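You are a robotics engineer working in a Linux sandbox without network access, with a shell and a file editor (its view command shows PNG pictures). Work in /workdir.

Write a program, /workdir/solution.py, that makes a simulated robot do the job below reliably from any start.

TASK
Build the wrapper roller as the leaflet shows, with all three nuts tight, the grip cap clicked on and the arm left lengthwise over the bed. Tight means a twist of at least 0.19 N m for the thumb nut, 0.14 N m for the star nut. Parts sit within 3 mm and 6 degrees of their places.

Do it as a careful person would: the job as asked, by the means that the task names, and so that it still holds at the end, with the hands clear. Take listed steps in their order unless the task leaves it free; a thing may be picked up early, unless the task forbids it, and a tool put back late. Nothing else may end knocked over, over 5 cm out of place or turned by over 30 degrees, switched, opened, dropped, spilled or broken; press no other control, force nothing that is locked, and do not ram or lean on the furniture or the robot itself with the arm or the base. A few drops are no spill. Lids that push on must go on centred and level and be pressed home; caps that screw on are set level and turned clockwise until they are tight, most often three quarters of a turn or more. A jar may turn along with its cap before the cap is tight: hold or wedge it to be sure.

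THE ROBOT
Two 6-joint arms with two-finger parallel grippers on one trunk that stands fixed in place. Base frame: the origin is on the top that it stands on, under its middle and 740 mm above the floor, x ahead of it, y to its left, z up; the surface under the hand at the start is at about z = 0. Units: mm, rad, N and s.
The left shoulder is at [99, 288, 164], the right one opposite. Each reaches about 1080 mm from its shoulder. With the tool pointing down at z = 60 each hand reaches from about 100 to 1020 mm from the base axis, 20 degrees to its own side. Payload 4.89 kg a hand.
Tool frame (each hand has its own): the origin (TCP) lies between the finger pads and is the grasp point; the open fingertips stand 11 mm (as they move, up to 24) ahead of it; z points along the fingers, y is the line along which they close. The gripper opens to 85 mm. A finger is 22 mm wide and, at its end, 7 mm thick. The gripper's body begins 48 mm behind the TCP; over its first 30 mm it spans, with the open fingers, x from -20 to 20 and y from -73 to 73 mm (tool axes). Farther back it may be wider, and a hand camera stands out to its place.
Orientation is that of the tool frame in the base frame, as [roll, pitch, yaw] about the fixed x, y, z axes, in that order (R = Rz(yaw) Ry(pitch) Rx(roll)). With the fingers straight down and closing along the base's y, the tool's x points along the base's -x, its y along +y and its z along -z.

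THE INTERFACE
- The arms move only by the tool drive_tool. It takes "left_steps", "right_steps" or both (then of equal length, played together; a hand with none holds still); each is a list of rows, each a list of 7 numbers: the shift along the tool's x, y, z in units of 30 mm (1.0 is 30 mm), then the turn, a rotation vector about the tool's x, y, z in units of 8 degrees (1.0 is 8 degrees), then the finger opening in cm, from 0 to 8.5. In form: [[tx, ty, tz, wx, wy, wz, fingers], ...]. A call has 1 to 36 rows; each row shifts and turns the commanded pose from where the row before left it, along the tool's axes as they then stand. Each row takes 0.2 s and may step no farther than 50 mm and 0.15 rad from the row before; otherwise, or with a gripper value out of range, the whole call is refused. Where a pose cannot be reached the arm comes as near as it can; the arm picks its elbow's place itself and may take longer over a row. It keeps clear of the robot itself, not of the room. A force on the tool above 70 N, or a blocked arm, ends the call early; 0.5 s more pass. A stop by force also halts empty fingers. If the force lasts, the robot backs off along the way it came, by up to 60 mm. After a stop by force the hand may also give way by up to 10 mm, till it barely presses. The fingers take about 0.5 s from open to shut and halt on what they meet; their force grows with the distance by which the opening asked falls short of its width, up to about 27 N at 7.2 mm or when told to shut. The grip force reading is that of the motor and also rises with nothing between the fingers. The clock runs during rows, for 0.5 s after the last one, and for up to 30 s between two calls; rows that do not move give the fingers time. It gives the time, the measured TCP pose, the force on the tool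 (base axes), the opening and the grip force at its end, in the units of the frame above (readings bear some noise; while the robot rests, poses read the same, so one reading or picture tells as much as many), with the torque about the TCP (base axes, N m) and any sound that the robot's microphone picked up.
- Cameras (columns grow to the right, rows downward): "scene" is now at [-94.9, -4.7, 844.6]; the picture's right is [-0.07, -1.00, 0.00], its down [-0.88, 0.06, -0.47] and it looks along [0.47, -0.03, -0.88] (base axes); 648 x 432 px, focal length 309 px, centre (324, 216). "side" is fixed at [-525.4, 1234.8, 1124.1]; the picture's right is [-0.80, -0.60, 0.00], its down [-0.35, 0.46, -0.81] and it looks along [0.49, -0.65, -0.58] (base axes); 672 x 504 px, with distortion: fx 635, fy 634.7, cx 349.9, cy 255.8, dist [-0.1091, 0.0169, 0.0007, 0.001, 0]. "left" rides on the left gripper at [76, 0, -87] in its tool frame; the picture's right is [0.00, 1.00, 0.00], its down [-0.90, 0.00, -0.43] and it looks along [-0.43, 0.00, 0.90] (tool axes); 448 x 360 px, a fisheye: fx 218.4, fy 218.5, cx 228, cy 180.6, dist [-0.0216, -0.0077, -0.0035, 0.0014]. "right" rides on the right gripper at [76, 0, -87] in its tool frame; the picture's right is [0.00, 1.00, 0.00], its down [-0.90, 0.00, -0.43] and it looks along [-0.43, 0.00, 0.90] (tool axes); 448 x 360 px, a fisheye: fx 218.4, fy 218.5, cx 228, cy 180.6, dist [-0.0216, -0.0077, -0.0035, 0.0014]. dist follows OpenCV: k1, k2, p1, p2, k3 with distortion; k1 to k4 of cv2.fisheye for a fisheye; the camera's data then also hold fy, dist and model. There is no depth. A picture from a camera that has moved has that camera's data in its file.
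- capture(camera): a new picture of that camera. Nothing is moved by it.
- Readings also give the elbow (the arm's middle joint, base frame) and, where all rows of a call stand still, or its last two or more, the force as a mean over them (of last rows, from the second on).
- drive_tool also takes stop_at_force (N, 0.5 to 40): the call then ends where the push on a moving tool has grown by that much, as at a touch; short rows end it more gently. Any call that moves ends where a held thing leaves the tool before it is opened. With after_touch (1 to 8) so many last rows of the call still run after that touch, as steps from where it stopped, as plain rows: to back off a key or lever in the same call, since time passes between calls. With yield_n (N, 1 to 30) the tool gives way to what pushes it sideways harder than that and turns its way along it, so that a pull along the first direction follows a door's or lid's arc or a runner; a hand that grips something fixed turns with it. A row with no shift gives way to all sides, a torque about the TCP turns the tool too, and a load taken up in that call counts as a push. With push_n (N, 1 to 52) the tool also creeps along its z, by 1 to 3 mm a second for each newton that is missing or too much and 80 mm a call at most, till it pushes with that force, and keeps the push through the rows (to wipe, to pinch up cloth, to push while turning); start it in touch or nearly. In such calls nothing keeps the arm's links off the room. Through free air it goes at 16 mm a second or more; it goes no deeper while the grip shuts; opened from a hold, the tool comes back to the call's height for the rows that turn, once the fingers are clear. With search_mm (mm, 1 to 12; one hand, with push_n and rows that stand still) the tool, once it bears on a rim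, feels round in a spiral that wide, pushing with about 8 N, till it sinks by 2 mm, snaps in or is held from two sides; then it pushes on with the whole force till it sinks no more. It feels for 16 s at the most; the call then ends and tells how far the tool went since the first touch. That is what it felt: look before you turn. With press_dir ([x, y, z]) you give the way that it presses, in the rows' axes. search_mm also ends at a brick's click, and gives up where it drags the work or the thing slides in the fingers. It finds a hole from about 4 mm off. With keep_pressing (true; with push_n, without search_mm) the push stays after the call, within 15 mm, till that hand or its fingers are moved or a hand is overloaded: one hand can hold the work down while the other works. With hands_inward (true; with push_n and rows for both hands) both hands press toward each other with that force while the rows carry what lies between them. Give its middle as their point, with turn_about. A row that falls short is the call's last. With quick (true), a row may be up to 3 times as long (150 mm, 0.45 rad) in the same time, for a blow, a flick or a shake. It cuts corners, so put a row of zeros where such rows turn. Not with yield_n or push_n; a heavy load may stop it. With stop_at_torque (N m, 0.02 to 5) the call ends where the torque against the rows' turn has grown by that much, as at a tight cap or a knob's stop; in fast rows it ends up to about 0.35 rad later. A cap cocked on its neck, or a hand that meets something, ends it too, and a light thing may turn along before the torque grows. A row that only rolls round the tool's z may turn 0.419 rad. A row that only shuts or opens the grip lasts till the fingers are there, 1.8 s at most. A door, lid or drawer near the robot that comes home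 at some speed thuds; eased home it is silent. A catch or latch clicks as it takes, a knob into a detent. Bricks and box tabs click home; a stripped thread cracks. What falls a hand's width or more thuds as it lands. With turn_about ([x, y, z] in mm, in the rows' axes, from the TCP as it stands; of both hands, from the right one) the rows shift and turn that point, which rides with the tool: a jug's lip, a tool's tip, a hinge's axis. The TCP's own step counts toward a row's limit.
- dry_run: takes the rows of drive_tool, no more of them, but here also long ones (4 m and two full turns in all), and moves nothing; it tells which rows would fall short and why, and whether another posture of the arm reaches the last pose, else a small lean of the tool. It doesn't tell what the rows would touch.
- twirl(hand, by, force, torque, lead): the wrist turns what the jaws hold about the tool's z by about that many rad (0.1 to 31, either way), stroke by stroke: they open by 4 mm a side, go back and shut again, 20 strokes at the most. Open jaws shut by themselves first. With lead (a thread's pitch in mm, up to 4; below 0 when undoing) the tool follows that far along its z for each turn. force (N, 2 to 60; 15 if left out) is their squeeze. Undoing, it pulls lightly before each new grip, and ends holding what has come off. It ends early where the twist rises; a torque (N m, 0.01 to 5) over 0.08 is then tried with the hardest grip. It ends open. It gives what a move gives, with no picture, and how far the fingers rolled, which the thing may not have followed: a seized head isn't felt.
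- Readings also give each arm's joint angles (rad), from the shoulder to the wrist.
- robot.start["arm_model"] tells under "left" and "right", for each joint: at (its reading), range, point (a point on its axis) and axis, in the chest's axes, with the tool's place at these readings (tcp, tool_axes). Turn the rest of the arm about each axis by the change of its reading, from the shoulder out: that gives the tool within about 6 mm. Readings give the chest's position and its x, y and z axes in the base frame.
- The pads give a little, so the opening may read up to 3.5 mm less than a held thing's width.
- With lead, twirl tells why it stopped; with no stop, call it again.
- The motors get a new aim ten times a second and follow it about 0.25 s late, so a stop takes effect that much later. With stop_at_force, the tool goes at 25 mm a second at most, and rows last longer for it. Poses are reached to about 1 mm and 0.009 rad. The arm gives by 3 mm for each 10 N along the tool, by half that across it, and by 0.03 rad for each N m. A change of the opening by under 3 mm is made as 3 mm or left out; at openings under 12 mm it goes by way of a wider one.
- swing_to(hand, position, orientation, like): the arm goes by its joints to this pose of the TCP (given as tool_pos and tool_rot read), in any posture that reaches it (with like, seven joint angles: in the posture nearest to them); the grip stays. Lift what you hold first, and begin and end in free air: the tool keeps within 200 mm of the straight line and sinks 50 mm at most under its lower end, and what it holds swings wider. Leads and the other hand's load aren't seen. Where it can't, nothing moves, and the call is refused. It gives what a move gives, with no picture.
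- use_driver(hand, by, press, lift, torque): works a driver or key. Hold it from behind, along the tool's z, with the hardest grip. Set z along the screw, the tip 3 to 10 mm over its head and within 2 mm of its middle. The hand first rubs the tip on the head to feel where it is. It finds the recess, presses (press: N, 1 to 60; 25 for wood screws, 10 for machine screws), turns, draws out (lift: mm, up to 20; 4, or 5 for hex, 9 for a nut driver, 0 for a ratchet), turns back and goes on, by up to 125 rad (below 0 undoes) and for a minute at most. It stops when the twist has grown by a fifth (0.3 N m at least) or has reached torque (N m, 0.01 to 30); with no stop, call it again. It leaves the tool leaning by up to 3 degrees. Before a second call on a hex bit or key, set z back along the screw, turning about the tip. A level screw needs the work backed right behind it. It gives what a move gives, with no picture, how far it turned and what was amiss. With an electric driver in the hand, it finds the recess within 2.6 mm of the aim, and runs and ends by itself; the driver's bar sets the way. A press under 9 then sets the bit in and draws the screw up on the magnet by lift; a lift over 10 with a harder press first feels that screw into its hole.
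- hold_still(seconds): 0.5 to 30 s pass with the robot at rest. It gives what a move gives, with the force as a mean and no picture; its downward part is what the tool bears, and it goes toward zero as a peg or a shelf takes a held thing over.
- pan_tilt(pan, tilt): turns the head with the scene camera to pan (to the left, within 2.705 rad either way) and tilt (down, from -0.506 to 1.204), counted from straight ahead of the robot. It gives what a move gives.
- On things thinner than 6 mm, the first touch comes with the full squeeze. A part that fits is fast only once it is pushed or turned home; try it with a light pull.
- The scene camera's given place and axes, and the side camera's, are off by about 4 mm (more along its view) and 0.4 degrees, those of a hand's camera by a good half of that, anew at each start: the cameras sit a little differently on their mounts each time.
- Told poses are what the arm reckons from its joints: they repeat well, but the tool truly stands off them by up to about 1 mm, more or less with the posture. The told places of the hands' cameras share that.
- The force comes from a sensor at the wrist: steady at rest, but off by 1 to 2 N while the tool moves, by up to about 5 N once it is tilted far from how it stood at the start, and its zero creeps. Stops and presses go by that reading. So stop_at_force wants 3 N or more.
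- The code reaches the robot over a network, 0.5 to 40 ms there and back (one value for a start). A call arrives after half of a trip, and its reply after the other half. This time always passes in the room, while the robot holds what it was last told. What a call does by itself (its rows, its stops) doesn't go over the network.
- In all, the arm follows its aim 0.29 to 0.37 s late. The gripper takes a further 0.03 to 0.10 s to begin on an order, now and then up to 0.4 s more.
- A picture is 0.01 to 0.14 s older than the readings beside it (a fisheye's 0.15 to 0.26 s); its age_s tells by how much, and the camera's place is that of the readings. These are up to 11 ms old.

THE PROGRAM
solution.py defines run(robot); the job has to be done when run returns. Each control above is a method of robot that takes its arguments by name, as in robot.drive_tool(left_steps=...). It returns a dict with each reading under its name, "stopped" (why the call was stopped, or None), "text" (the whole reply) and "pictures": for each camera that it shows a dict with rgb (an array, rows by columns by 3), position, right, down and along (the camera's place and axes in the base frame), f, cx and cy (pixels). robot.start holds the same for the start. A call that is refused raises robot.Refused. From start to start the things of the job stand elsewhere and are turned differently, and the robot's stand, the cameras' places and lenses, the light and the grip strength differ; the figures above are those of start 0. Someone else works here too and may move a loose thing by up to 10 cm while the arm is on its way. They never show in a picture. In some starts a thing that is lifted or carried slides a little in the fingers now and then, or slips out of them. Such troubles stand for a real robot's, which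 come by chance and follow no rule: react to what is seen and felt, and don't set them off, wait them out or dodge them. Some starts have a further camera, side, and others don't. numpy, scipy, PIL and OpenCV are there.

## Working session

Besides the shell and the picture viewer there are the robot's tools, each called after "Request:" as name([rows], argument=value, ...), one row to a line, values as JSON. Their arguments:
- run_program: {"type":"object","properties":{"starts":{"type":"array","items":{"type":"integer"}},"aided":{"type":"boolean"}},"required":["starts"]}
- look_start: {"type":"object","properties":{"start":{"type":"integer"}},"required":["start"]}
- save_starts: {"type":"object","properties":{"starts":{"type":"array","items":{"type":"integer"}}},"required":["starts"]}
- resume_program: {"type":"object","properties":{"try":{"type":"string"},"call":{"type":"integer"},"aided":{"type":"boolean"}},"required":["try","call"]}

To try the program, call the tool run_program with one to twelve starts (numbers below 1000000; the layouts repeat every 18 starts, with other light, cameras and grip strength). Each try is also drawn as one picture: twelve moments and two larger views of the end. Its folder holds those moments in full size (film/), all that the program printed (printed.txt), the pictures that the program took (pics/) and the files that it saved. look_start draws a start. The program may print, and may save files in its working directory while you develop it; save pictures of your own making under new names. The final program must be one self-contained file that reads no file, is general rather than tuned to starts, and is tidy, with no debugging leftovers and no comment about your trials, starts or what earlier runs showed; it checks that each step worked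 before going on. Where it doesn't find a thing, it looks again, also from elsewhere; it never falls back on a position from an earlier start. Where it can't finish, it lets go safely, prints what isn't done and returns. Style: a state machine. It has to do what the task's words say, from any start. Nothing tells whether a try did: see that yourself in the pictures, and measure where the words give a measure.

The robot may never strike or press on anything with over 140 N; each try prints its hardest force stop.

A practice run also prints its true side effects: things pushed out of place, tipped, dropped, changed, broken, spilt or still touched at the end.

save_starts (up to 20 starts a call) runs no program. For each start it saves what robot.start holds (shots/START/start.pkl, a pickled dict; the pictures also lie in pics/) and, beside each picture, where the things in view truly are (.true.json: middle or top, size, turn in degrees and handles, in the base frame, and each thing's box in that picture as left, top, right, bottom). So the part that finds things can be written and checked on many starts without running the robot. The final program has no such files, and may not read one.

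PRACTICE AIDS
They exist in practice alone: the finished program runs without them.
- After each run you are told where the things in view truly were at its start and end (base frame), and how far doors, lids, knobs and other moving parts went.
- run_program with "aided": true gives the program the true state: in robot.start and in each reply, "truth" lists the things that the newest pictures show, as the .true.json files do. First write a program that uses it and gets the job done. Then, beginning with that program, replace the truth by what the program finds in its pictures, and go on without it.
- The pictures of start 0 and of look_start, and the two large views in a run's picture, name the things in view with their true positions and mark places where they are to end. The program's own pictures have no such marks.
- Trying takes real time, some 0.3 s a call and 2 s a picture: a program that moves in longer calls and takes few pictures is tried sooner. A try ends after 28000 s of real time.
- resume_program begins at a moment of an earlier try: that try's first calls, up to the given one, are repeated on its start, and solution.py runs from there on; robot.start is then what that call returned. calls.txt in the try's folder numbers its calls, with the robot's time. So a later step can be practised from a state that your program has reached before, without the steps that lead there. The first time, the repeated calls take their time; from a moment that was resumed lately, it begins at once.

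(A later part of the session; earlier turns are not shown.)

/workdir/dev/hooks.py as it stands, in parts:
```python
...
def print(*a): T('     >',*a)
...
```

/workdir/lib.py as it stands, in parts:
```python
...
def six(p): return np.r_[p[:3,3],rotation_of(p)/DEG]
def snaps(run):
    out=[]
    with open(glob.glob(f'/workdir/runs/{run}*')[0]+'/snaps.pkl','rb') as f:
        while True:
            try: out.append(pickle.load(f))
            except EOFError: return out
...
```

```bash
cd /workdir && cat src/f_job.py
```

```text
# ---------------------------------------------------------------------------------------------
# The state machine
# ---------------------------------------------------------------------------------------------

class State(enum.Enum):
    SURVEY = enum.auto()           # find the bed, the leaflet and the swing arm
    CALIBRATE = enum.auto()        # learn how the hand cameras sit, and find the other parts
    FIND = enum.auto()             # choose the next step's part
    SEARCH = enum.auto()           # look for a part that is missing
    PLAN = enum.auto()             # choose a hand and a grasp
    PICK = enum.auto()
    CARRY = enum.auto()
    SET_DOWN = enum.auto()         # leave a part on the table, to take it anew
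    INSERT = enum.auto()
    FASTEN = enum.auto()           # screw a nut down and tight
    PRESS = enum.auto()            # click the cap on
    VERIFY = enum.auto()
    INSPECT = enum.auto()          # see whether the swing arm lies along the bed
    STRAIGHTEN = enum.auto()
    RECOVER = enum.auto()
    FINISH = enum.auto()           # let go, stand clear and report
    STOP = enum.auto()


MOST_SETBACKS = 8                  # for one step


class Assembly:
    def __init__(self, robot):
        self.robot = robot
        self.hands = [Hand(robot, side) for side in SIDES]
        self.hand = self.hands[0]  # the one that works
        self.bench = Bench()
        self.todo = leaflet_steps()
        self.views = []            # of the latest survey, each with the hand that took it
        self.part = None           # the part in work, at the pose at which it last lay
        self.grasp = None          # the tool in that part's frame, as planned
        self.goal = None           # where the part is to be let go, relative to its seat
        self.held = None           # the part in the tool's frame, while it is in the fingers
        self.lost_at = None        # the point near which a missing part should be
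        self.calibrated = self.lengthwise = False
        self.setbacks = 0
        self.dice = np.random.default_rng(0)

    @property
    def step(self):
        return self.todo[0]

    def run(self, state=State.SURVEY):
        while state is not State.STOP:
            try:
                state = getattr(self, state.name.lower())()
            except (Setback, self.robot.Refused) as why:
                print(f"{state.name}: {why}")
                state = State.STOP if state is State.FINISH else State.RECOVER

    # Shared moves

    def other(self, hand):
        return self.hands[1 - self.hands.index(hand)]

    def rest_pose(self, hand, spot=None):
        """Where a hand waits so that the other can work at a spot."""
        poses = [hand.rest(heading * DEG) for heading in (45, 110, 10)]
        if spot is None:
            return poses[0]
        column = spot + np.linspace((0, 0, 0), (0, 0, 400), 9)
        return max(poses, key=lambda pose: min(hand.body(pose).distance(column).min(), 130))

    def use(self, hand, spot=None):
        """Only one hand works at a time; the other waits out of its way."""
        other = self.other(hand)
        rest = self.rest_pose(other, spot)
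        if apart(other.pose, rest) > 20:
            other.opening = FULL_OPENING
            other.travel(rest, self.bench.room(idle=Shape()))
        self.hand, self.bench.idle = hand, other.body(rest)
        return hand

    def nearest_hand(self, point):
        return self.use(min(self.hands, key=lambda hand: np.linalg.norm(hand.shoulder - point)), point)

    def look_around(self):
        """Pictures of the whole table. After a setback they are taken from other places."""
        self.views = []
        offset = self.dice.uniform((0, -50), (70, 50)) * bool(self.setbacks)
        for hand in self.hands:
            self.use(hand).opening = FULL_OPENING
            ys = (540, 310, 80) if hand.side == "left" else (-580, -350, -120)
            for spot in [(450, y) for y in ys] + [(220, y) for y in ys[:0:-1]] + [(260, ys[0])]:
                tool = turn(y=15 * DEG) @ DOWN
                pose = shift(*spot + offset, 400) @ shift(*-apply(tool, MOUNT[:3, 3])) @ tool
                if hand.try_travel(pose, self.bench.room()):
                    self.views.append((hand, hand.look()))
        return [view for _, view in self.views]

    def look_at(self, point, stances):
        """Pictures of a point from those stances that the hand can take: a roll, a lean, a distance."""
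        hand = self.hand
        hand.opening = FULL_OPENING
        heading = hand.posture(shift(*point) @ DOWN)[0]
        for roll, lean, back in stances:
            toward = place(*point, heading + roll * DEG) @ turn(y=lean * DEG) @ DOWN
            if any(hand.try_travel(toward @ shift(z=-back - more), self.bench.room()) for more in (0, 50, 100)):
                yield hand.look()

    def look_down(self, point, back, count):
        return list(itertools.islice(self.look_at(point, [(roll, 0, back) for roll in (0, 90, -90, 150)]), count))

    def sort_out(self, views, kinds):
        """Notes the loose parts of these kinds that the views show, as many as are missing."""
        loose, taken = self.bench.loose, self.bench.fixtures()

        def new(part):
            return taken.distance(part.middle()[None])[0] > 12 and not any(part.near(other) for other in loose)

        found = distinct([part for kind in kinds for part in find_parts(views, kind, kind.rests, new)])
        for kind in kinds:
            missing = sum(step.kind is kind and not step.aside for step in self.todo) - len(self.bench.all_loose(kind))
            loose += [part for part in found if part.kind is kind and part.score > 0.45 and new(part)][:missing]

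    def holding(self):
        return self.held is not None and abs(self.hand.width - HOLDS[self.part.kind.name].width) < 6

    def let_go(self, wider):
        """Opens the fingers a little and draws the hand back."""
        self.hand.set_fingers(self.hand.width + wider)
        self.held = None
        self.hand.move(backed(self.hand.pose, LOOK_BACK), 0.5)

    # States

    def survey(self):
        for hand in self.hands:
            hand.move(raised(hand.pose, max(0.0, 330 - hand.pose[2, 3])))
        views = self.look_around()
        bed = find_bed(views)
        leaflet = None if bed is None else find_leaflet(views, bed)
        if leaflet is None:
            raise Setback("the bed and the leaflet were not found")
        self.bench.bed, self.bench.leaflet, self.bench.loose = bed, leaflet, []
        if self.bench.arm is not None:
            self.bench.find_swing(views)
        self.sort_out(views, list(KINDS.values()) if self.calibrated else [ARM])
        if not self.calibrated and not self.bench.loose:
            raise Setback("the swing arm was not found")
        return State.FIND if self.calibrated else State.CALIBRATE

    def calibrate(self):
        arm, = self.bench.all_loose(ARM)
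        stances = (-135, 0, 80), (-90, 20, 170), (-45, 0, 80), (45, 0, 80), (90, -15, 150), (135, 0, 80)
        for hand in self.hands[::-1]:
            self.use(hand)
            views = list(self.look_at(apply(arm.pose, (FORKS[0], 0, FORK_TOP)), stances))
            hand.mount, arm.pose = find_mount(views, arm)
        self.calibrated, self.setbacks = True, 0
        for hand, view in self.views:
            view.correct(hand.mount)
        self.sort_out([view for _, view in self.views], [kind for kind in KINDS.values() if kind is not ARM])
        return State.FIND

    def find(self):
        if not self.todo:
            return State.INSPECT
        parts = self.bench.all_loose(self.step.kind)
        if self.lost_at is not None or not parts:
            return State.SEARCH
        self.part = max(parts, key=lambda part: part.score)
        return State.PLAN

    def search(self):
        """Looks near where a part was lost; failing that, and with no other such part, everywhere."""
        kind, point, self.lost_at = self.step.kind, self.lost_at, None
        if point is not None:
            self.nearest_hand(point)
            self.sort_out(self.look_down(point * (1, 1, 0), 190, 2), [kind])
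        if not self.bench.all_loose(kind):
            self.sort_out(self.look_around(), [kind])
        if not self.bench.all_loose(kind):
            raise Setback(f"no {kind.name} is in sight")
        return State.FIND

    def plan(self):
        part, step, hold = self.part, self.step, HOLDS[self.part.kind.name]
        seat = self.bench.seat(step)

        def cost(choice):
            hand, lean, release = choice
            far = max(np.hypot(*(point - hand.shoulder)[:2]) for point in (part.middle(), seat[:3, 3]))
            return far / 20 + abs(lean - 2) + 3 * release[1] + 12 * max(0, self.setbacks - 1) * self.dice.random()

        leans = (0,) if step.torque else hold.leans
        for hand, lean, release in sorted(itertools.product(self.hands, leans, step.releases), key=cost):
            other, grasp = self.other(hand), hold.tool(lean * DEG)
            room = self.bench.room(part, other.body(self.rest_pose(other, part.middle())))
            picks = pick_options(hand, part, grasp, room)
            goals = picks and place_options(hand, step, seat, release, grasp, room)
            for pose, goal in list(zip(picks, goals))[:1] + list(zip(picks[-1:], goals[-1:])):
                self.use(hand, part.middle())
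                take, leave = pose @ grasp, seat @ goal @ grasp
                look, hover = backed(take, LOOK_BACK), hover_pose(leave, step.entry - release[1])
                there = hand.route(hand.pose, look, hold.wide, room)
                back = hand.route(look, hover, hold.width, room, load_points(part.kind, grasp))
                if there and back and hand.can_follow(
                        there + [line(look, take), line(take, look)] + back + [line(hover, leave)]):
                    part.pose, self.grasp, self.goal = pose, grasp, goal
                    return State.PICK
        if step.aside:
            raise Setback(f"no hand can take the {step.name}")
        self.todo.insert(0, self.bench.aside(part, self.bench.free_spot(part, self.hands)))
        return State.PLAN

    def pick(self):
        hand, part, hold = self.hand, self.part, HOLDS[self.part.kind.name]
        if part.kind is ARM and not self.step.aside:           # once held, it hides the pivot stud
            for view in self.look_down(self.bench.seat(self.step)[:3, 3], 100, 1):
                self.bench.locate(view, self.step)
        hand.opening = hold.wide
        hand.travel(backed(part.pose @ self.grasp, LOOK_BACK), self.bench.room())
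        self.bench.loose.remove(part)
        self.lost_at = part.middle()
        seen = refit(hand.look(), part, 14, np.arange(-3, 4) * 3 * DEG if part.kind.fold else (0.0,))
        if seen.score < 0.45:
            raise Setback(f"the {part.kind.name} is no longer where it was")
        take = seen.pose @ self.grasp
        hand.move(backed(take, 32))
        if hand.feel((take - hand.pose)[:3, 3], 8, 5):
            raise Setback(f"the fingers met something on the way to the {part.kind.name}")
        hand.set_fingers(hold.shut)
        if not -4.5 < hand.width - hold.width < 3:
            raise Setback(f"the fingers closed to {hand.width:.0f} mm on the {part.kind.name}")
        part.pose = fine_fit([hand.look()], part.kind.shape, seen.pose, [2, 2, 0.002, 0, 0, 0.05],
                             shift(*seen.middle())).pose
        self.held, self.lost_at = inverse(hand.pose) @ part.pose, None
        lifted = raised(hand.pose, 14)
        hand.follow([line(hand.pose, lifted), line(lifted, backed(lifted, LOOK_BACK - 14))], 0.4)
        return State.CARRY

    def tool_goal(self):
        return self.bench.seat(self.step) @ self.goal @ inverse(self.held)

    def off_goal(self):
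        """Where the held part is, from where it is to be let go."""
        return (self.hand.pose @ self.held - self.bench.seat(self.step) @ self.goal)[:3, 3]

    def carry(self):
        load = load_points(self.part.kind, inverse(self.held))
        self.hand.travel(hover_pose(self.tool_goal(), self.step.entry - self.goal[2, 3]), self.bench.room(), load, 0.6)
        return State.SET_DOWN if self.step.aside else State.INSERT

    def approach(self, height):
        """Brings the held part over its goal, and then straight down to a height over it."""
        above = raised(self.tool_goal(), height)
        over = raised(above, max(0.0, self.hand.pose[2, 3] - above[2, 3]))
        self.hand.follow([line(self.hand.pose, over), line(over, above)], 0.5)

    def set_down(self):
        self.approach(22)
        self.hand.lower((0, 0, -2) - self.off_goal(), 4)
        self.lost_at = apply(self.hand.pose @ self.held, self.part.kind.middle())
        self.todo.pop(0)
        self.let_go(12)
        return State.FIND

    def check_hold(self, view):
        hand, kind = self.hand, self.part.kind
        frame = hand.pose @ shift(z=fingertip(hand.width) - 6)
        doubt = [2, 2, 2, 0.03, 0.05, 0.03] if kind is ARM else [2, 2, 0.002, 0, 0, 0.03]
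        fit = fine_fit([view], kind.shape, hand.pose @ self.held, doubt, frame)
        if fit.quality < 0.35:
            raise Setback(f"the {kind.name} has shifted in the fingers")
        self.held = inverse(hand.pose) @ fit.pose

    def insert(self):
        step, gap, view = self.step, self.goal[2, 3], self.hand.look()
        self.check_hold(view)
        view = view.behind(step.kind.shape.at(self.hand.pose @ self.held))
        if step.kind is not ARM and not self.bench.locate(view, step):
            raise Setback(f"the seat of the {step.name} is not where it was")
        self.approach(max(step.entry - gap, 0) + 5)
        self.hand.heard = False
        if step.kind is ARM:
            self.ease_home()
        elif step.torque or step.push:
            self.tap_home(step.entry - 6, step.entry - 2)
        else:
            self.tap_home(0.0 if gap else -2.5, step.leeway)
        return State.FASTEN if step.torque else State.PRESS if step.push else State.VERIFY

    def tap_home(self, floor, enough):
        """Lowers the held part toward `floor` mm over its goal, until it is within `enough` of
        the goal. Where it meets a rim before that, it taps around for the way in."""
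        deepest, missed, aim = np.inf, [], np.zeros(2)
        for _ in range(25):
            self.hand.lower(np.r_[aim, floor] - self.off_goal(), 5, rise=2.5 * bool(missed))
            off = self.off_goal()
            if off[2] < enough:
                return
            if off[2] < deepest - 2:
                deepest, missed, middle = off[2], [], aim
            missed.append(off[:2] - middle)
            aim = middle + next_tap(missed)
        raise Setback(f"the {self.step.name} stuck {off[2]:.0f} mm above its seat")

    def ease_home(self):
        """The swing arm would turn in the fingers if its far-off hub were pushed. It goes down in
        short steps, and gives way to the forces on the hub."""
        hand, aim, missed, rise = self.hand, np.zeros(2), [], 0.0
        height = PIVOT_SHOULDER + 2 - self.step.seat[2, 3]
        hand.lower(np.r_[aim, height] - self.off_goal(), 5)
        free_force, free_torque = hand.force, hand.torque
        for _ in range(50):
            height = height if rise else max(height - 3.5, -0.5)
            hand.lower(np.r_[aim, height] - self.off_goal(), 5, rise)
            lever = hand.pose[:3, :3] @ self.held[:3, 3] / 1000
            along = lever * (lever @ (hand.force - free_force))
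            push = (along + np.cross(hand.torque - free_torque, lever)) / (lever @ lever)
            print(np.round(aim,1), round(height,1), self.off_goal().round(1), push.round(1))
            if height < 1.5 and (push[2] > 0.6 or height < 0):
                return
            rise = 4.0 * (push[2] > 0.7)
            if rise and np.hypot(*push[:2]) < 0.7:
                missed.append(self.off_goal()[:2])
                aim = next_tap(missed)
            else:
                aim = aim + np.clip(0.4 * push[:2], -0.9, 0.9)
            if push[2] > 1.5:
                self.check_hold(hand.look())
        raise Setback("the swing arm did not go down over the pivot stud")

    def free_rolls(self, tool, opening):
        """How far the tool can roll from a pose, anticlockwise and clockwise."""
        room, turns = self.bench.room(), np.arange(1, 35) * 10 * DEG
        limits = []
        for sense in (-1, 1):
            gaps = self.hand.gaps([tool @ turn(z=sense * a) for a in turns], opening, room)
            limits.append(np.r_[0, turns][np.argmin([gap.min() > 0 for gap in gaps] + [False])])
        return limits

    def fasten(self):
        """Runs a nut down stroke by stroke until it bears, then twists it tight, twice, from fresh grips."""
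        hand, step = self.hand, self.step
        off, opening = self.off_goal(), HOLDS[step.kind.name].width + 8
        left = off[2]
        point = (self.bench.seat(step) @ self.grasp)[:3, 3] + off * (1, 1, 0)
        notch = (60 if step.kind.fold else 10) * DEG
        back, on = [notch * int(angle / notch + 0.01)
                    for angle in self.free_rolls(shift(*point - hand.pose[:3, 3]) @ hand.pose, opening)]
        stroke = min(back + on, 240 * DEG)
        back, stops, margin = max(0.0, stroke - on), 0, 1.7
        for count in range(45):
            hand.regrip(opening, back, point + (0, 0, max(left, 0)))
            if stops:
                torque = margin * step.torque + max(0.0, -hand.torque[2])
                back, stopped = hand.screw(min(stroke, 55 * DEG), 0.0, torque, 0.03)
                margin = margin if stopped else max(1.3, margin - 0.15)
            elif count and left > 2.5:
                back, stopped = hand.screw(stroke, 0.0, 0.12, ROW_ROLL)
            else:
                back, stopped = hand.screw(stroke, step.pitch, 0.1, ROW_TURN)
            stops = stops + 1 if stopped else 0
            left -= step.pitch * back / (2 * math.pi)
            point[:2] += np.clip(0.08 * hand.force[:2], -0.5, 0.5)
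            print('left',round(left,2),round(back/DEG),stops)
            if stops == 3 and left < 3:
                return State.VERIFY
            if stops == 3 or left < -4:
                break
        raise Setback(f"the {step.name} did not come tight at its seat")

    def press(self):
        """The pads would slide on the cap, so the shut fingertips push it until it snaps."""
        hand = self.hand
        hand.set_fingers(hand.width + 8)
        hand.move(raised(hand.pose, 16), 0.3)
        hand.set_fingers(0)
        for force in (25, 40):
            if not hand.heard:
                hand.feel(np.array([0, 0, -25]), force, 1.5)
        if not hand.heard:
            hand.drive([raised(hand.pose, -share * self.step.push / STIFFNESS) for share in np.r_[1:11, 9:-1:-2] / 10])
        if not hand.heard:
            raise Setback(f"the {self.step.name} did not click")
        return State.VERIFY

    def shows_seated(self, view, spin):
        """Whether a view shows the step's part, turned by `spin`, at its seat."""
        step, kind = self.step, self.step.kind
        self.bench.locate(view.behind(kind.shape.at(self.bench.seat(step))), step)
        seat, view = self.bench.seat(step), view.behind(self.bench.fixtures())
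        pose, _ = rough_fit([view], kind.shape, seat @ spin, 2, np.arange(0, 60, 5) * DEG if kind.fold == 6 else (0,))
        fit = fine_fit([view], kind.shape, pose, [1, 1, 1, 0.01, 0.01, 0.05])
        print('off seat',six(inverse(seat)@fit.pose))
        if kind is ARM:
            self.bench.arm = place(*fit.pose[:2, 3], seat[2, 3], yaw_of(fit.pose))
        return fit.quality > 0.33 and np.linalg.norm((fit.pose - seat)[:3, 3]) < 4

    def verify(self):
        step, seat = self.step, self.bench.seat(self.step)
        spin = turn(z=yaw_of(inverse(seat) @ self.hand.pose @ self.held))
        self.let_go(4 if self.goal[2, 3] else 8)
        middle = apply(seat, step.kind.middle())
        views = itertools.chain([self.hand.look()], self.look_at(middle, [(90, 0, 110), (-90, 0, 110), (0, 0, 110)]))
        if not any(self.shows_seated(view, spin) for view in views):
            self.lost_at = middle
            raise Setback(f"the {step.name} is not at its seat")
        self.bench.fitted.append(self.todo.pop(0))
        self.setbacks = 0
        return State.FIND

    def inspect(self):
        middle = apply(self.bench.arm, (MIDDLE, 0, 0))
        self.nearest_hand(middle)
        self.lengthwise = abs(self.bench.find_swing(self.look_down(middle, 200, 2))) < 0.5 * DEG
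        return State.FINISH if self.lengthwise else State.STRAIGHTEN

    def straighten(self):
        """Takes the roller by its wooden grip and swings it back along the bed."""
        bench, hold, handle = self.bench, HOLDS["grip"], self.bench.fitted[-2]
        grip = Part(handle.kind, bench.seat(handle))
        way = apply(bench.bed, (POST, 0, 0)) - apply(bench.arm, (POST, 0, 0))
        self.setbacks += 1
        hand = self.nearest_hand(grip.middle())
        for lean in hold.leans:
            grasp = hold.tool(lean * DEG)
            for pose in pick_options(hand, grip, grasp, bench.room())[:2]:
                hand.opening = hold.wide
                if hand.try_travel(backed(pose @ grasp, LOOK_BACK), bench.room()):
                    hand.feel((pose @ grasp - hand.pose)[:3, 3], 8, 5)
                    hand.set_fingers(hold.shut)
                    hand.feel(way * (1, 1, 0), 15)
                    self.let_go(10)
                    return State.INSPECT if self.setbacks < MOST_SETBACKS else State.FINISH
        raise Setback("no hand can take the roller by its grip")

    def recover(self):
        """A part that is still held goes back to where it lay; any other is looked for."""
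        self.setbacks += 1
        if self.setbacks > MOST_SETBACKS:
            return State.FINISH
        hand = self.hand
        if self.holding():
            below = self.step.entry - self.goal[2, 3] + 10 - self.off_goal()[2]
            if below > 0 and np.hypot(*self.off_goal()[:2]) < 15 and hand.feel(np.array([0, 0, below]), 15):
                return State.FASTEN if self.step.torque else State.VERIFY
            if self.step.aside:
                self.todo.pop(0)
            self.todo.insert(0, self.bench.aside(self.part, self.part.pose))
            self.goal = np.eye(4)
            return State.CARRY
        if self.held is not None:
            self.lost_at = hand.pose[:3, 3]
        if self.todo and self.step.aside:
            self.todo.pop(0)
        if hand.pose[2, 3] < 150:
            self.let_go(6)
        self.held = None
        return State.FIND if self.calibrated and self.setbacks % 4 else State.SURVEY

    def finish(self):
        left = [step.name for step in self.todo if not step.aside] + ["swing arm along the bed"] * (not self.lengthwise)
        print("Not done: " + ", ".join(left) if left else "The wrapper roller is built.")
        if self.holding():
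            self.hand.feel(np.array([0, 0, -self.hand.pose[2, 3]]), 4, 5)
            self.let_go(10)
        self.use(self.other(self.hand))
        return State.STOP


def run(robot):
    Assembly(robot).run()
```

```bash
cd /workdir && cat mk.py dev/hooks.py lib.py summ.py sub.py dryplan.py pics.py; ls runs shots dev
```

```text
"""mk.py [final] [stop=N] [snap=RUN:CALL[:STATE]] [exp=FILE]"""
import sys,glob,pickle,zlib,base64
A=dict((a.split('=')+[1])[:2] for a in sys.argv[1:])
src='\n\n\n'.join(open(f).read().strip('\n') for f in sorted(glob.glob('src/?_*.py')))+'\n'
def snaps(run):
    out=[]
    with open(run+'/snaps.pkl','rb') as f:
        while True:
            try: out.append(pickle.load(f))
            except EOFError: return out
if 'final' not in A:
    extra=''
    if 'stop' in A: extra+=f"STOP_AT={A['stop']}\n"
    if 'snap' in A:
        run,call,*st=A['snap'].split(':'); run=glob.glob(f'runs/{run}*')[0]
        d=[d for d in snaps(run) if d['n']==int(call) and (not st or d['state']==st[0])][0]
        print(run,d['state'],d['n'],'step',d['todo'][:1])
        extra+=f"SNAP={base64.b64encode(zlib.compress(pickle.dumps(d)))!r}\n"
    if 'exp' in A: extra+=open(A['exp']).read()+'\n'
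    src+=open('dev/hooks.py').read().replace('#EXTRA\n',extra)
open('solution.py','w').write(src); compile(src,'solution.py','exec')


# ======================= development hooks =======================
import base64, pickle, sys, time, traceback, zlib
np.set_printoptions(suppress=True, precision=2, linewidth=200)
class Dv: n=0; t=0; log=open('trace.txt','w'); state=''; job=None; fits=[]; nfit=0; step=0
_print=print
def T(*a): _print(f'{Dv.n:3d} {Dv.t:5.0f}',*a,file=Dv.log,flush=True)
def print(*a): T('     >',*a)
def six(p): return np.r_[p[:3,3],rotation_of(p)/DEG]
def short(s):
    if not s: return ''
    for a,b in (('the force on the tool changed by as much as was asked','TOUCH'),("; the commanded pose now lies on the row's line, as far along as the tool got",''),('the force on the tool passed its limit at','LIMIT'),(' (the readings are from after the stop)',''),('; the commanded pose is now the measured one',' [cmd=meas]'),(' (left hand)',''),(' (right hand)',''),('stopped in ','')): s=s.replace(a,b)
    return s
class Spy:
    def __init__(s,r): s.r=r; s.start=r.start; s.Refused=r.Refused
    def __getattr__(s,name):
        def f(**k):
            Dv.n+=1
            try: rep=getattr(s.r,name)(**k)
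            except s.r.Refused as e:
                T('  REFUSED',name,str(e)[:200]); raise
            Dv.t=rep.get('time_s',Dv.t)
            if name=='dry_run':
                if 'every row' not in rep['text']: T('  dry',rep['text'][:160].replace('\n',' | '))
            elif name!='capture':
                side=k.get('hand') or ('left' if 'left_steps' in k else 'right' if 'right_steps' in k else Dv.job.hand.side)
                opt={a.replace('stop_at_',''):b for a,b in k.items() if not a.endswith('_steps') and a not in('press_dir','hand')}
                extra={a:b for a,b in rep.items() if not a.startswith(('left','right','chest','head','stopped in','stops so')) and a not in('text','pictures','time_s','stopped','truth')}
                if opt or rep['stopped'] or extra or Dv.state in('PICK','FASTEN','VERIFY','INSERT','PRESS','STRAIGHTEN','SET_DOWN','RECOVER'):
                    T('  ',side[0],name[:5],len(k.get(side+'_steps',[])),opt or '',rep[side+'_tool_pos'],'F',rep.get(side+'_mean force',rep[side+'_ft_force']),'M',rep[side+'_torque'],'w',rep[side+'_gripper_width'],short(rep['stopped']),extra or '')
            return rep
        return f
_ff=fine_fit
def overlay(view,shape,pose,region,size=200):
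    pts=outline(view,shape,pose,region,density=0.8)[0]
    if len(pts)<3: pts=shape.at(pose).points()
    px=view.project(pts); c=(px.min(0)+px.max(0))/2; h=min(max(np.ptp(px,axis=0).max()/2*1.25,40),220); k=size/h
    M=np.array([[k,0,size-k*c[0]],[0,k,size-k*c[1]]])
    im=cv2.warpAffine(view.picture['rgb'][:,:,::-1],M,(2*size,2*size),flags=cv2.INTER_CUBIC)
    for p in px@M[:,:2].T+M[:,2]: cv2.circle(im,(int(p[0]*8),int(p[1]*8)),4,(0,255,0),-1,cv2.LINE_AA,3)
    return im
def fine_fit(views,shape,guess,doubt,frame=None,region=None,mount=None,**k):
    out=_ff(views,shape,guess,doubt,frame,region,mount,**k)
    who=sys._getframe(1).f_code.co_name
    if who=='refit': who=sys._getframe(2).f_code.co_name
    if who not in('sightings','find_bed','<listcomp>') and views:
        fit=out[0] if mount is not None else out; fr=guess if frame is None else frame
        Dv.nfit+=1
        T('   fit',Dv.nfit,who,f'q={fit.quality:.2f} seen={fit.seen:.2f} d=',six(inverse(fr)@fit.pose@inverse(guess)@fr),'at',fit.pose[:3,3],f'{yaw_of(fit.pose)/DEG:.1f}', *(['mount',six(out[1])] if mount is not None else []))
        im=overlay(views[0],shape,fit.pose,region); cv2.putText(im,f'{Dv.nfit} {who} {fit.quality:.2f}',(4,16),0,0.55,(0,255,255),1)
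        cv2.imwrite(f'fit{Dv.nfit:03d}.jpg',im,[cv2.IMWRITE_JPEG_QUALITY,88])
    return out
def snap(job,state):
    b=job.bench; steps=job.all_steps
    P=lambda p:(p.kind.name,p.pose,p.score)
    d=dict(state=state,n=Dv.n,bed=b.bed,arm=b.arm,leaflet=b.leaflet,loose=[P(p) for p in b.loose],fitted=[steps.index(s) for s in b.fitted],todo=[steps.index(s) for s in job.todo if s in steps],
        hands=[(h.mount,h.opening) for h in job.hands],busy=None if job.hand is None else job.hands.index(job.hand),held=job.held,
        part=None if job.part is None else (b.loose.index(job.part) if job.part in b.loose else P(job.part)),
        plan=dict(grasp=job.grasp,goal=job.goal),job={k:getattr(job,k) for k in('lost_at','calibrated','setbacks')},aside=[(s.kind.name,s.seat) for s in job.todo if s.aside],
        more={k:v for k,v in vars(b).items() if k not in('bed','arm','leaflet','loose','fitted','idle')})
    with open('snaps.pkl','ab') as f: pickle.dump(d,f)
def restore(job,d):
    b=job.bench; steps=job.all_steps; P=lambda t:Part(KINDS[t[0]],t[1],t[2])
    b.bed,b.arm,b.leaflet=d['bed'],d['arm'],d['leaflet']; b.loose=[P(t) for t in d['loose']]
    vars(b).update(d.get('more',{}))
    b.fitted=[steps[i] for i in d['fitted']]; job.todo=[steps[i] for i in d['todo']]
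    for h,(m,o) in zip(job.hands,d['hands']): h.mount,h.opening=m,o
    job.hand=job.hands[d['busy'] or 0]; job.held=d['held']
    job.part=None if d['part'] is None else b.loose[d['part']] if isinstance(d['part'],int) else P(d['part'])
    if d['plan']: job.grasp,job.goal=d['plan']['grasp'],d['plan']['goal']
    vars(job).update(d.get('job',dict(calibrated=True)))
    job.todo=[Step(k,KINDS[k],False,s,0.0,aside=True) for k,s in d.get('aside',[])]+job.todo
    if job.hand: b.idle=job.other(job.hand).body(job.other(job.hand).pose)
    Dv.n=d['n']; return State[d['state']]
def spied(name):
    inner=getattr(Assembly,name.lower())
    def f(job):
        Dv.state=name; snap(job,name); t0=time.process_time()
        if name=='FIND' and job.todo and not job.step.aside:
            if STOP_AT is not None and job.all_steps.index(job.step)>=STOP_AT: return State.STOP
            T('=====',job.all_steps.index(job.step),job.step.name)
        elif name!='PLAN': T(name)
        try: nxt=inner(job)
        except Exception as e: T('  !!',type(e).__name__,e); raise
        if name=='PLAN' and nxt is State.PICK:
            p=job; h=p.hand
            T('PLAN',h.side,'part',job.part.pose[:3,3],'grasp',six(p.grasp@DOWN),'pick',np.array(h.posture(job.part.pose@p.grasp))*[57.3,1,57.3,57.3,57.3],'goal',six(p.goal),f'cpu {time.process_time()-t0:.1f}')
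        if name in('CALIBRATE','SEARCH'): T('loose',[(p.kind.name[:5],*p.middle()[:2].round().astype(int).tolist(),round(p.score,2)) for p in job.bench.loose])
        return nxt
    setattr(Assembly,name.lower(),f)
SNAP=None; STOP_AT=None
def experiment(job,state): job.run(state)
#EXTRA
def run(robot):
    for s in State:
        if s is not State.STOP: spied(s.name)
    job=Dv.job=Assembly(Spy(robot)); job.all_steps=list(job.todo)
    state=restore(job,pickle.loads(zlib.decompress(base64.b64decode(SNAP)))) if SNAP else State.SURVEY
    try: experiment(job,state)
    except Exception: traceback.print_exc(limit=-4,file=sys.stdout)
    _print('calls',Dv.n,'time',Dv.t,'todo',len(job.todo))
import glob,pickle,json,time,sys
exec('\n'.join(open(f).read() for f in sorted(glob.glob('/workdir/src/?_*.py'))))
np.set_printoptions(suppress=True, precision=2, linewidth=200)
NAME={'swing arm':'swing arm','collar':'brass collar','star nut':'star nut','bearing block':'bearing block','wiper':'dough wiper','drum':'steel drum','cover':'bearing cover','thumb nut':'thumb nut','grip':'wooden grip','cap':'grip cap'}
def truth(st):
    T={}
    for f in glob.glob(f'/workdir/shots/{st%18}/pics/*.true.json'):
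        for t in json.load(open(f))['things']: T[(t['name'],tuple(t['centre']))]=t
    return list(T.values())
def six(p): return np.r_[p[:3,3],rotation_of(p)/DEG]
def snaps(run):
    out=[]
    with open(glob.glob(f'/workdir/runs/{run}*')[0]+'/snaps.pkl','rb') as f:
        while True:
            try: out.append(pickle.load(f))
            except EOFError: return out
def picture(run,n):
    f=glob.glob(f'/workdir/runs/{run}*/pics/{n:03d}_*.png')[0]
    d=json.load(open(f[:-4]+'.json')); d['rgb']=cv2.imread(f)[:,:,::-1].copy(); return d
def told_tool(p):
    t=np.eye(4); t[:3,:3]=Rotation.from_matrix(np.array([p[k] for k in('right','down','along')],float).T).as_matrix(); t[:3,3]=p['position']
    return t@inverse(MOUNT)
import sys,glob,re
for run in sorted(d for a in sys.argv[1:] for d in glob.glob(f'runs/{a}*')):
    try: L=open(run+'/trace.txt').read().split('\n')
    except Exception: print(run,'no trace'); continue
    print('##',run[5:],open(run+'/printed.txt').read().strip()[-400:])
    step='';taps={};low=[]
    for l in L:
        if '=====' in l: step=l.split('=====')[1].split()[0]
        if '!!' in l or 'heard' in l or 'left the tool' in l or 'LIMIT' in l or 'Not done' in l: print('   s'+step,re.sub(r'\s+',' ',re.sub(r' F \[.*?\] M \[.*?\]','',l))[:150])
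        if 'TOUCH' in l: taps[step]=taps.get(step,0)+1
        m=re.search(r'fit (\d+) (\w+) q=([\d.]+)',l)
        if m and float(m[3])<0.45: low.append(f's{step}:{m[2][:6]}#{m[1]}={m[3]}')
    print('   taps',{k:v for k,v in taps.items() if v>3},'low',' '.join(low)[:400])
def sub(f,*pairs):
    s=open(f).read()
    for a,b in zip(pairs[::2],pairs[1::2]):
        assert s.count(a)==1,(f,a,s.count(a)); s=s.replace(a,b)
    open(f,'w').write(s)
def between(f,a,b,new):
    s=open(f).read(); assert s.count(a)==1,(f,a,s.count(a)); i=s.index(a); j=s.index(b,i) if b else len(s)
    open(f,'w').write(s[:i]+new+s[j:])
# offline check of the planner on the true layouts
from lib import *
class Fake:
    class Refused(Exception): pass
    def __init__(s,st): s.start=pickle.load(open(f'shots/{st}/start.pkl','rb'))
    def dry_run(s,**k): return dict(text='every row is in reach')
def fake_follow(self,legs,speed=1): self.pose=legs[-1](1)
Hand.follow=fake_follow
for st in map(int,sys.argv[1:]):
    T=truth(st); job=Assembly(Fake(st)); b=job.bench; t0=time.time()
    t=[t for t in T if t['name']=='roller bed'][0]; b.bed=place(*t['centre'][:2],0,t['yaw']*DEG)@shift(-155); b.leaflet=place(t['centre'][0]+105,t['centre'][1]+10)
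    for k in KINDS.values():
        for t in T:
            if t['name']==NAME[k.name]: b.loose.append(Part(k,place(*t['centre'][:2],0,(t['yaw']+90*(k.name=='drum'))*DEG)@k.rests[0]@shift(*((-146,-3,0) if k.name=='swing arm' else (0,0,0)))))
    for h in job.hands: h.pose=h.rest(45*DEG)
    out=[]
    while job.todo:
        job.find()
        try:
            while job.plan() is State.PLAN: pass
            p=job.plan_now; tool=b.seat(job.step)@p.goal@p.grasp; p.hand.pose=backed(tool,60)
            lean=round(rotation_of(turn(z=-HOLDS[job.part.kind.name].across)@p.grasp@DOWN)[1]/DEG)
            out.append(p.hand.side[0]+(str(lean) if lean else '')+(f'g{p.goal[2,3]:.0f}' if p.goal[2,3] else ''))
            if abs(job.other(p.hand).posture(job.other(p.hand).pose)[0])/DEG//1 not in(44,45): out[-1]+='*'
            if job.step.aside: job.part.pose=b.seat(job.todo.pop(0))@p.goal; out[-1]+='>'; continue
        except Setback as e:
            out.append('X('+job.step.name+')')
            if job.step.aside: job.todo.pop(0)
        b.loose.remove(job.part)
        if job.step.kind.name=='swing arm': b.arm=b.seat(job.step)
        b.fitted.append(job.todo.pop(0))
    print(st,*out,round(time.time()-t0))
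# pics.py RUN call call ... [full] : crops of the pictures taken at these calls
import sys,glob,cv2,numpy as np
run=glob.glob(f'runs/{sys.argv[1]}*')[0]
fs=sorted((f for f in glob.glob(run+'/pics/*.png') if 'left' in f or 'right' in f),key=lambda f:int(f.split('/')[-1].split('_')[0]))
caps=[int(l.split()[0]) for l in open(run+'/calls.txt') if l.split()[-1]=='capture']
m=dict(zip(caps[::-1],fs[::-1]))
ims=[cv2.imread(m[min(m,key=lambda c:abs(c-int(i)))]) for i in sys.argv[2:] if i!='full']
ims=[i if 'full' in sys.argv else cv2.resize(i[125:255,163:293],None,fx=2.4,fy=2.4,interpolation=cv2.INTER_CUBIC) for i in ims]
n=min(3 if 'full' in sys.argv else 4,len(ims))
while len(ims)%n: ims.append(ims[0]*0)
cv2.imwrite('v/a.png',np.vstack([np.hstack(ims[i:i+n]) for i in range(0,len(ims),n)]))
dev:
base.py
e1.py
e2.py
e3.py
e4.py
e5.py
geo.py
hooks.py
x1.py

runs:
002_start0
003_start0
004_start0
005_start0
006_start0
006_start1
006_start11
006_start14
006_start2
006_start4
007_start0
008_start0
009_start0
010_start0
011_start0
012_start0
013_start0
014_start0
015_start0
016_start0
017_start0
018_start0
019_start0
020_start0
021_start0
022_start0
023_start0
024_start0
025_start0
026_start0
027_start0
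028_start0
029_start19
029_start20
029_start21
029_start22
029_start23
029_start24

shots:
0
1
10
11
12
13
14
15
16
17
2
3
4
5
6
7
8
9
```

```bash
cd /workdir && nproc && free -g && python3 summ.py 029 2>&1 | cut -c1-260 | head -120
```

```text
2
               total        used        free      shared  buff/cache   available
Mem:               3           0           3           0           0           3
Swap:              0           0           0
## 029_start19 calls 556 time 1269.3 todo 0
   s9 267 570 !! Setback the cover is no longer where it was
   s9 278 584 !! Setback the cover is no longer where it was
   s14 532 1223 r drive 20 {'force': 25} [388.7, -255.7, 155.2] w 0.0 row 14: TOUCH {'heard': 'snap'}
   taps {'14': 5} low s5:pick#45=0.38 s10:pick#81=0.38 s11:pick#87=0.43
## 029_start20 calls 250 time 541.1 todo 10
   s6 231 513 !! Setback the right arm did not get there (None)
   s6 232 514 !! Setback the right arm did not get there (None)
   s6 234 516 !! Setback the right arm did not get there (None)
   s6 236 518 !! Setback the right arm did not get there (None)
   s6 238 520 !! Setback the right arm did not get there (None)
   s6 240 523 !! Setback the right arm did not get there (None)
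   s6 242 525 !! Setback the right arm did not get there (None)
   s6 244 528 !! Setback the right arm did not get there (None)
   s6 246 530 !! Setback the right arm did not get there (None)
   s6 246 530 > Not done: wiper, drum, inner cover, outer cover, inner thumb nut, outer thumb nut, handle collar, grip, grip cap, swing arm along the bed
   taps {} low 
## 029_start21 calls 483 time 1133.8 todo 0
   s14 459 1090 r drive 20 {'force': 25} [400.3, -199.4, 155.2] w 0.0 row 12: TOUCH {'heard': 'snap'}
   taps {'14': 8} low 
## 029_start22 calls 488 time 633.2 todo 15
   s  55 70 !! Setback too few places could be reached to calibrate a camera
   s 109 140 !! Setback too few places could be reached to calibrate a camera
   s 163 208 !! Setback too few places could be reached to calibrate a camera
   s 217 277 !! Setback too few places could be reached to calibrate a camera
   s 271 346 !! Setback too few places could be reached to calibrate a camera
   s 325 415 !! Setback too few places could be reached to calibrate a camera
   s 379 484 !! Setback too few places could be reached to calibrate a camera
   s 433 555 !! Setback too few places could be reached to calibrate a camera
   s 487 626 !! Setback too few places could be reached to calibrate a camera
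   s 487 626 > Not done: lower pivot collar, swing arm, upper pivot collar, star nut, inner bearing block, outer bearing block, wiper, drum, inner cover, o
   taps {} low 
## 029_start23 calls 881 time 1632.5 todo 3
   s2 156 262 !! Setback the upper pivot collar stuck 4 mm above its seat
   s5 287 593 !! Setback the outer bearing block stuck 3 mm above its seat
   s12 529 1207 l drive 36 [517.6, 194.2, 128.9] w 0.0 row 10: the held thing left the tool [cmd=meas] 
   s12 529 1207 !! Setback the left arm did not get there (stopped in row 10 (left hand): the held thing left the tool; the commanded pose is now the measure
   s12 529 1207 > CARRY: the left arm did not get there (stopped in row 10 (left hand): the held thing left the tool; the commanded pose is now the measured 
   s12 574 1258 !! Setback no collar is in sight
   s12 612 1302 !! Setback no collar is in sight
   s12 650 1346 !! Setback no collar is in sight
   s12 727 1449 !! Setback no collar is in sight
   s12 765 1493 !! Setback no collar is in sight
   s12 803 1538 !! Setback no collar is in sight
   s12 841 1582 !! Setback no collar is in sight
   s12 880 1628 !! Setback the bed and the leaflet were not found
   s12 880 1628 > Not done: handle collar, grip, grip cap, swing arm along the bed
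   taps {'2': 27, '5': 27} low s4:check_#45=0.41
## 029_start24 calls 286 time 594.5 todo 7
   s7 246 524 !! Setback the drum is no longer where it was
   s8 270 575 !! Setback the right arm has no clear way
   s8 272 578 !! Setback the right arm did not get there (None)
   s8 274 580 !! Setback the right arm did not get there (None)
   s8 276 583 !! Setback the right arm did not get there (None)
   s8 278 585 !! Setback the right arm did not get there (None)
   s8 280 588 !! Setback the right arm did not get there (None)
   s8 282 590 !! Setback the right arm did not get there (None)
   s8 284 592 !! Setback the right arm did not get there (None)
   s8 286 594 !! Setback the right arm did not get there (None)
   s8 286 594 > Not done: inner cover, outer cover, inner thumb nut, outer thumb nut, handle collar, grip, grip cap, swing arm along the bed
   s8 286 594 !! Setback the right arm has no clear way
   taps {'4': 4} low s4:pick#40=0.40 s5:check_#47=0.44 s7:pick#57=0.40 s7:pick#59=0.41
```

```bash
cd /workdir && grep -n "===== 12" -A22 runs/029_start23/trace.txt | cut -c1-250; ls runs/029_start23 | grep -v fit; python3 -c "
from lib import *
s=snaps('029_start23'); d=[d for d in s if d['n']<=529][-1]
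print(d['state'],d['n']); print('bed',six(d['bed']),'leaf',six(d['leaflet']),'arm',six(d['arm']))
"; sed -n 520,535p runs/029_start23/calls.txt
```

```text
590:519  1183 ===== 12 handle collar
591-521  1190 PLAN left part [595.13 245.89  -0.  ] grasp [ 4.04  0.   27.66  0.   25.    0.  ] pick [  1.2  624.53  22.23 -11.75  26.48] goal [ 0.  0.  0.  0.  0. 30.] cpu 1.3
592-521  1190 PICK
593-522  1196    l drive 22  [623.1, 262.0, 87.6] F [0.03, 0.2, -0.39] M [-0.01, 0.03, 0.02] w 48.5  
594-523  1196    fit 95 pick q=0.82 seen=1.00 d= [ 0.21 -0.34 -0.    0.    0.    0.  ] at [595.33 245.55  -0.  ] 30.0
595-524  1198    l drive 5  [611.7, 254.8, 59.9] F [-0.55, 0.18, -0.48] M [-0.02, -0.03, 0.03] w 48.5  
596-525  1200    l drive 10 {'force': 8} [598.9, 247.9, 27.3] F [-0.1, 0.62, -0.36] M [-0.09, 0.0, 0.04] w 48.5  
597-526  1202    l drive 3  [598.7, 247.9, 27.4] F [-0.11, 0.6, -0.41] M [-0.09, 0.0, 0.04] w 31.7  
598-527  1202    fit 96 pick q=0.79 seen=0.90 d= [-0.48  0.07 -0.    0.   -0.   -0.  ] at [594.85 245.61  -0.  ] 30.0
599-528  1204    l drive 9  [616.4, 258.9, 87.7] F [-0.93, 0.2, -1.44] M [-0.08, -0.02, 0.03] w 31.7  
600-528  1204 CARRY
601-529  1207    l drive 36  [517.6, 194.2, 128.9] F [-0.4, 0.1, -1.0] M [-0.03, 0.02, 0.0] w 0.0 row 10: the held thing left the tool [cmd=meas] 
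602-529  1207   !! Setback the left arm did not get there (stopped in row 10 (left hand): the held thing left the tool; the commanded pose is now the measured one)
603-529  1207      > CARRY: the left arm did not get there (stopped in row 10 (left hand): the held thing left the tool; the commanded pose is now the measured one)
604-529  1207 RECOVER
605-530  1208    l drive 3  [517.5, 194.2, 129.0] F [-0.18, 0.14, -1.18] M [-0.03, 0.04, 0.0] w 5.9  
606-531  1210    l drive 7  [543.9, 201.2, 188.8] F [-0.38, -0.21, -1.12] M [0.02, 0.0, -0.02] w 5.9  
607:531  1210 ===== 12 handle collar
608-531  1210 SEARCH
609-574  1258   !! Setback no collar is in sight
610-574  1258      > SEARCH: no collar is in sight
611-574  1258 RECOVER
612:574  1258 ===== 12 handle collar
613-574  1258 SEARCH
614-612  1302   !! Setback no collar is in sight
615-612  1302      > SEARCH: no collar is in sight
616-612  1302 RECOVER
617:612  1302 ===== 12 handle collar
618-612  1302 SEARCH
619-650  1346   !! Setback no collar is in sight
620-650  1346      > SEARCH: no collar is in sight
621-650  1346 RECOVER
622-650  1346 SURVEY
623-689  1392    fit 97 find_swing q=0.77 seen=0.99 d= [-0.08 -0.04 -0.1   0.    0.   -0.01] at [404.74 137.1   -0.16] -87.5
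624-689  1392    fit 98 find_swing q=0.69 seen=0.42 d= [-0.19 -1.28  0.   -0.   -0.    0.16] at [403.45 137.19  17.69] -85.5
625:689  1392 ===== 12 handle collar
626-689  1392 SEARCH
627-727  1449   !! Setback no collar is in sight
628-727  1449      > SEARCH: no collar is in sight
629-727  1449 RECOVER
630:727  1449 ===== 12 handle collar
631-727  1449 SEARCH
632-765  1493   !! Setback no collar is in sight
633-765  1493      > SEARCH: no collar is in sight
634-765  1493 RECOVER
635:765  1493 ===== 12 handle collar
636-765  1493 SEARCH
637-803  1538   !! Setback no collar is in sight
638-803  1538      > SEARCH: no collar is in sight
639-803  1538 RECOVER
640:803  1538 ===== 12 handle collar
641-803  1538 SEARCH
642-841  1582   !! Setback no collar is in sight
643-841  1582      > SEARCH: no collar is in sight
644-841  1582 RECOVER
645-841  1582 SURVEY
646-880  1628   !! Setback the bed and the leaflet were not found
647-880  1628      > SURVEY: the bed and the leaflet were not found
648-880  1628 RECOVER
649-880  1628 FINISH
650-880  1628      > Not done: handle collar, grip, grip cap, swing arm along the bed
calls.txt
film
film.png
pics
printed.txt
snaps.pkl
solution.py
trace.txt
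RECOVER 529
bed [403.88 136.35  -0.15   0.     0.   -87.56] leaf [531. -50.   0.   0.   0.   0.] arm [403.51 137.51  17.85   0.    -0.   -85.63]
520 1190.5 s drive_tool
521 1190.8 s dry_run
522 1195.8 s drive_tool
523 1195.9 s capture
524 1197.6 s drive_tool
525 1200.2 s drive_tool
526 1201.6 s drive_tool
527 1201.6 s capture
528 1204.1 s drive_tool
529 1206.6 s drive_tool
530 1208.1 s drive_tool
531 1210.1 s drive_tool
532 1210.1 s dry_run
533 1212.8 s drive_tool
534 1212.8 s capture
535 1212.9 s dry_run
```

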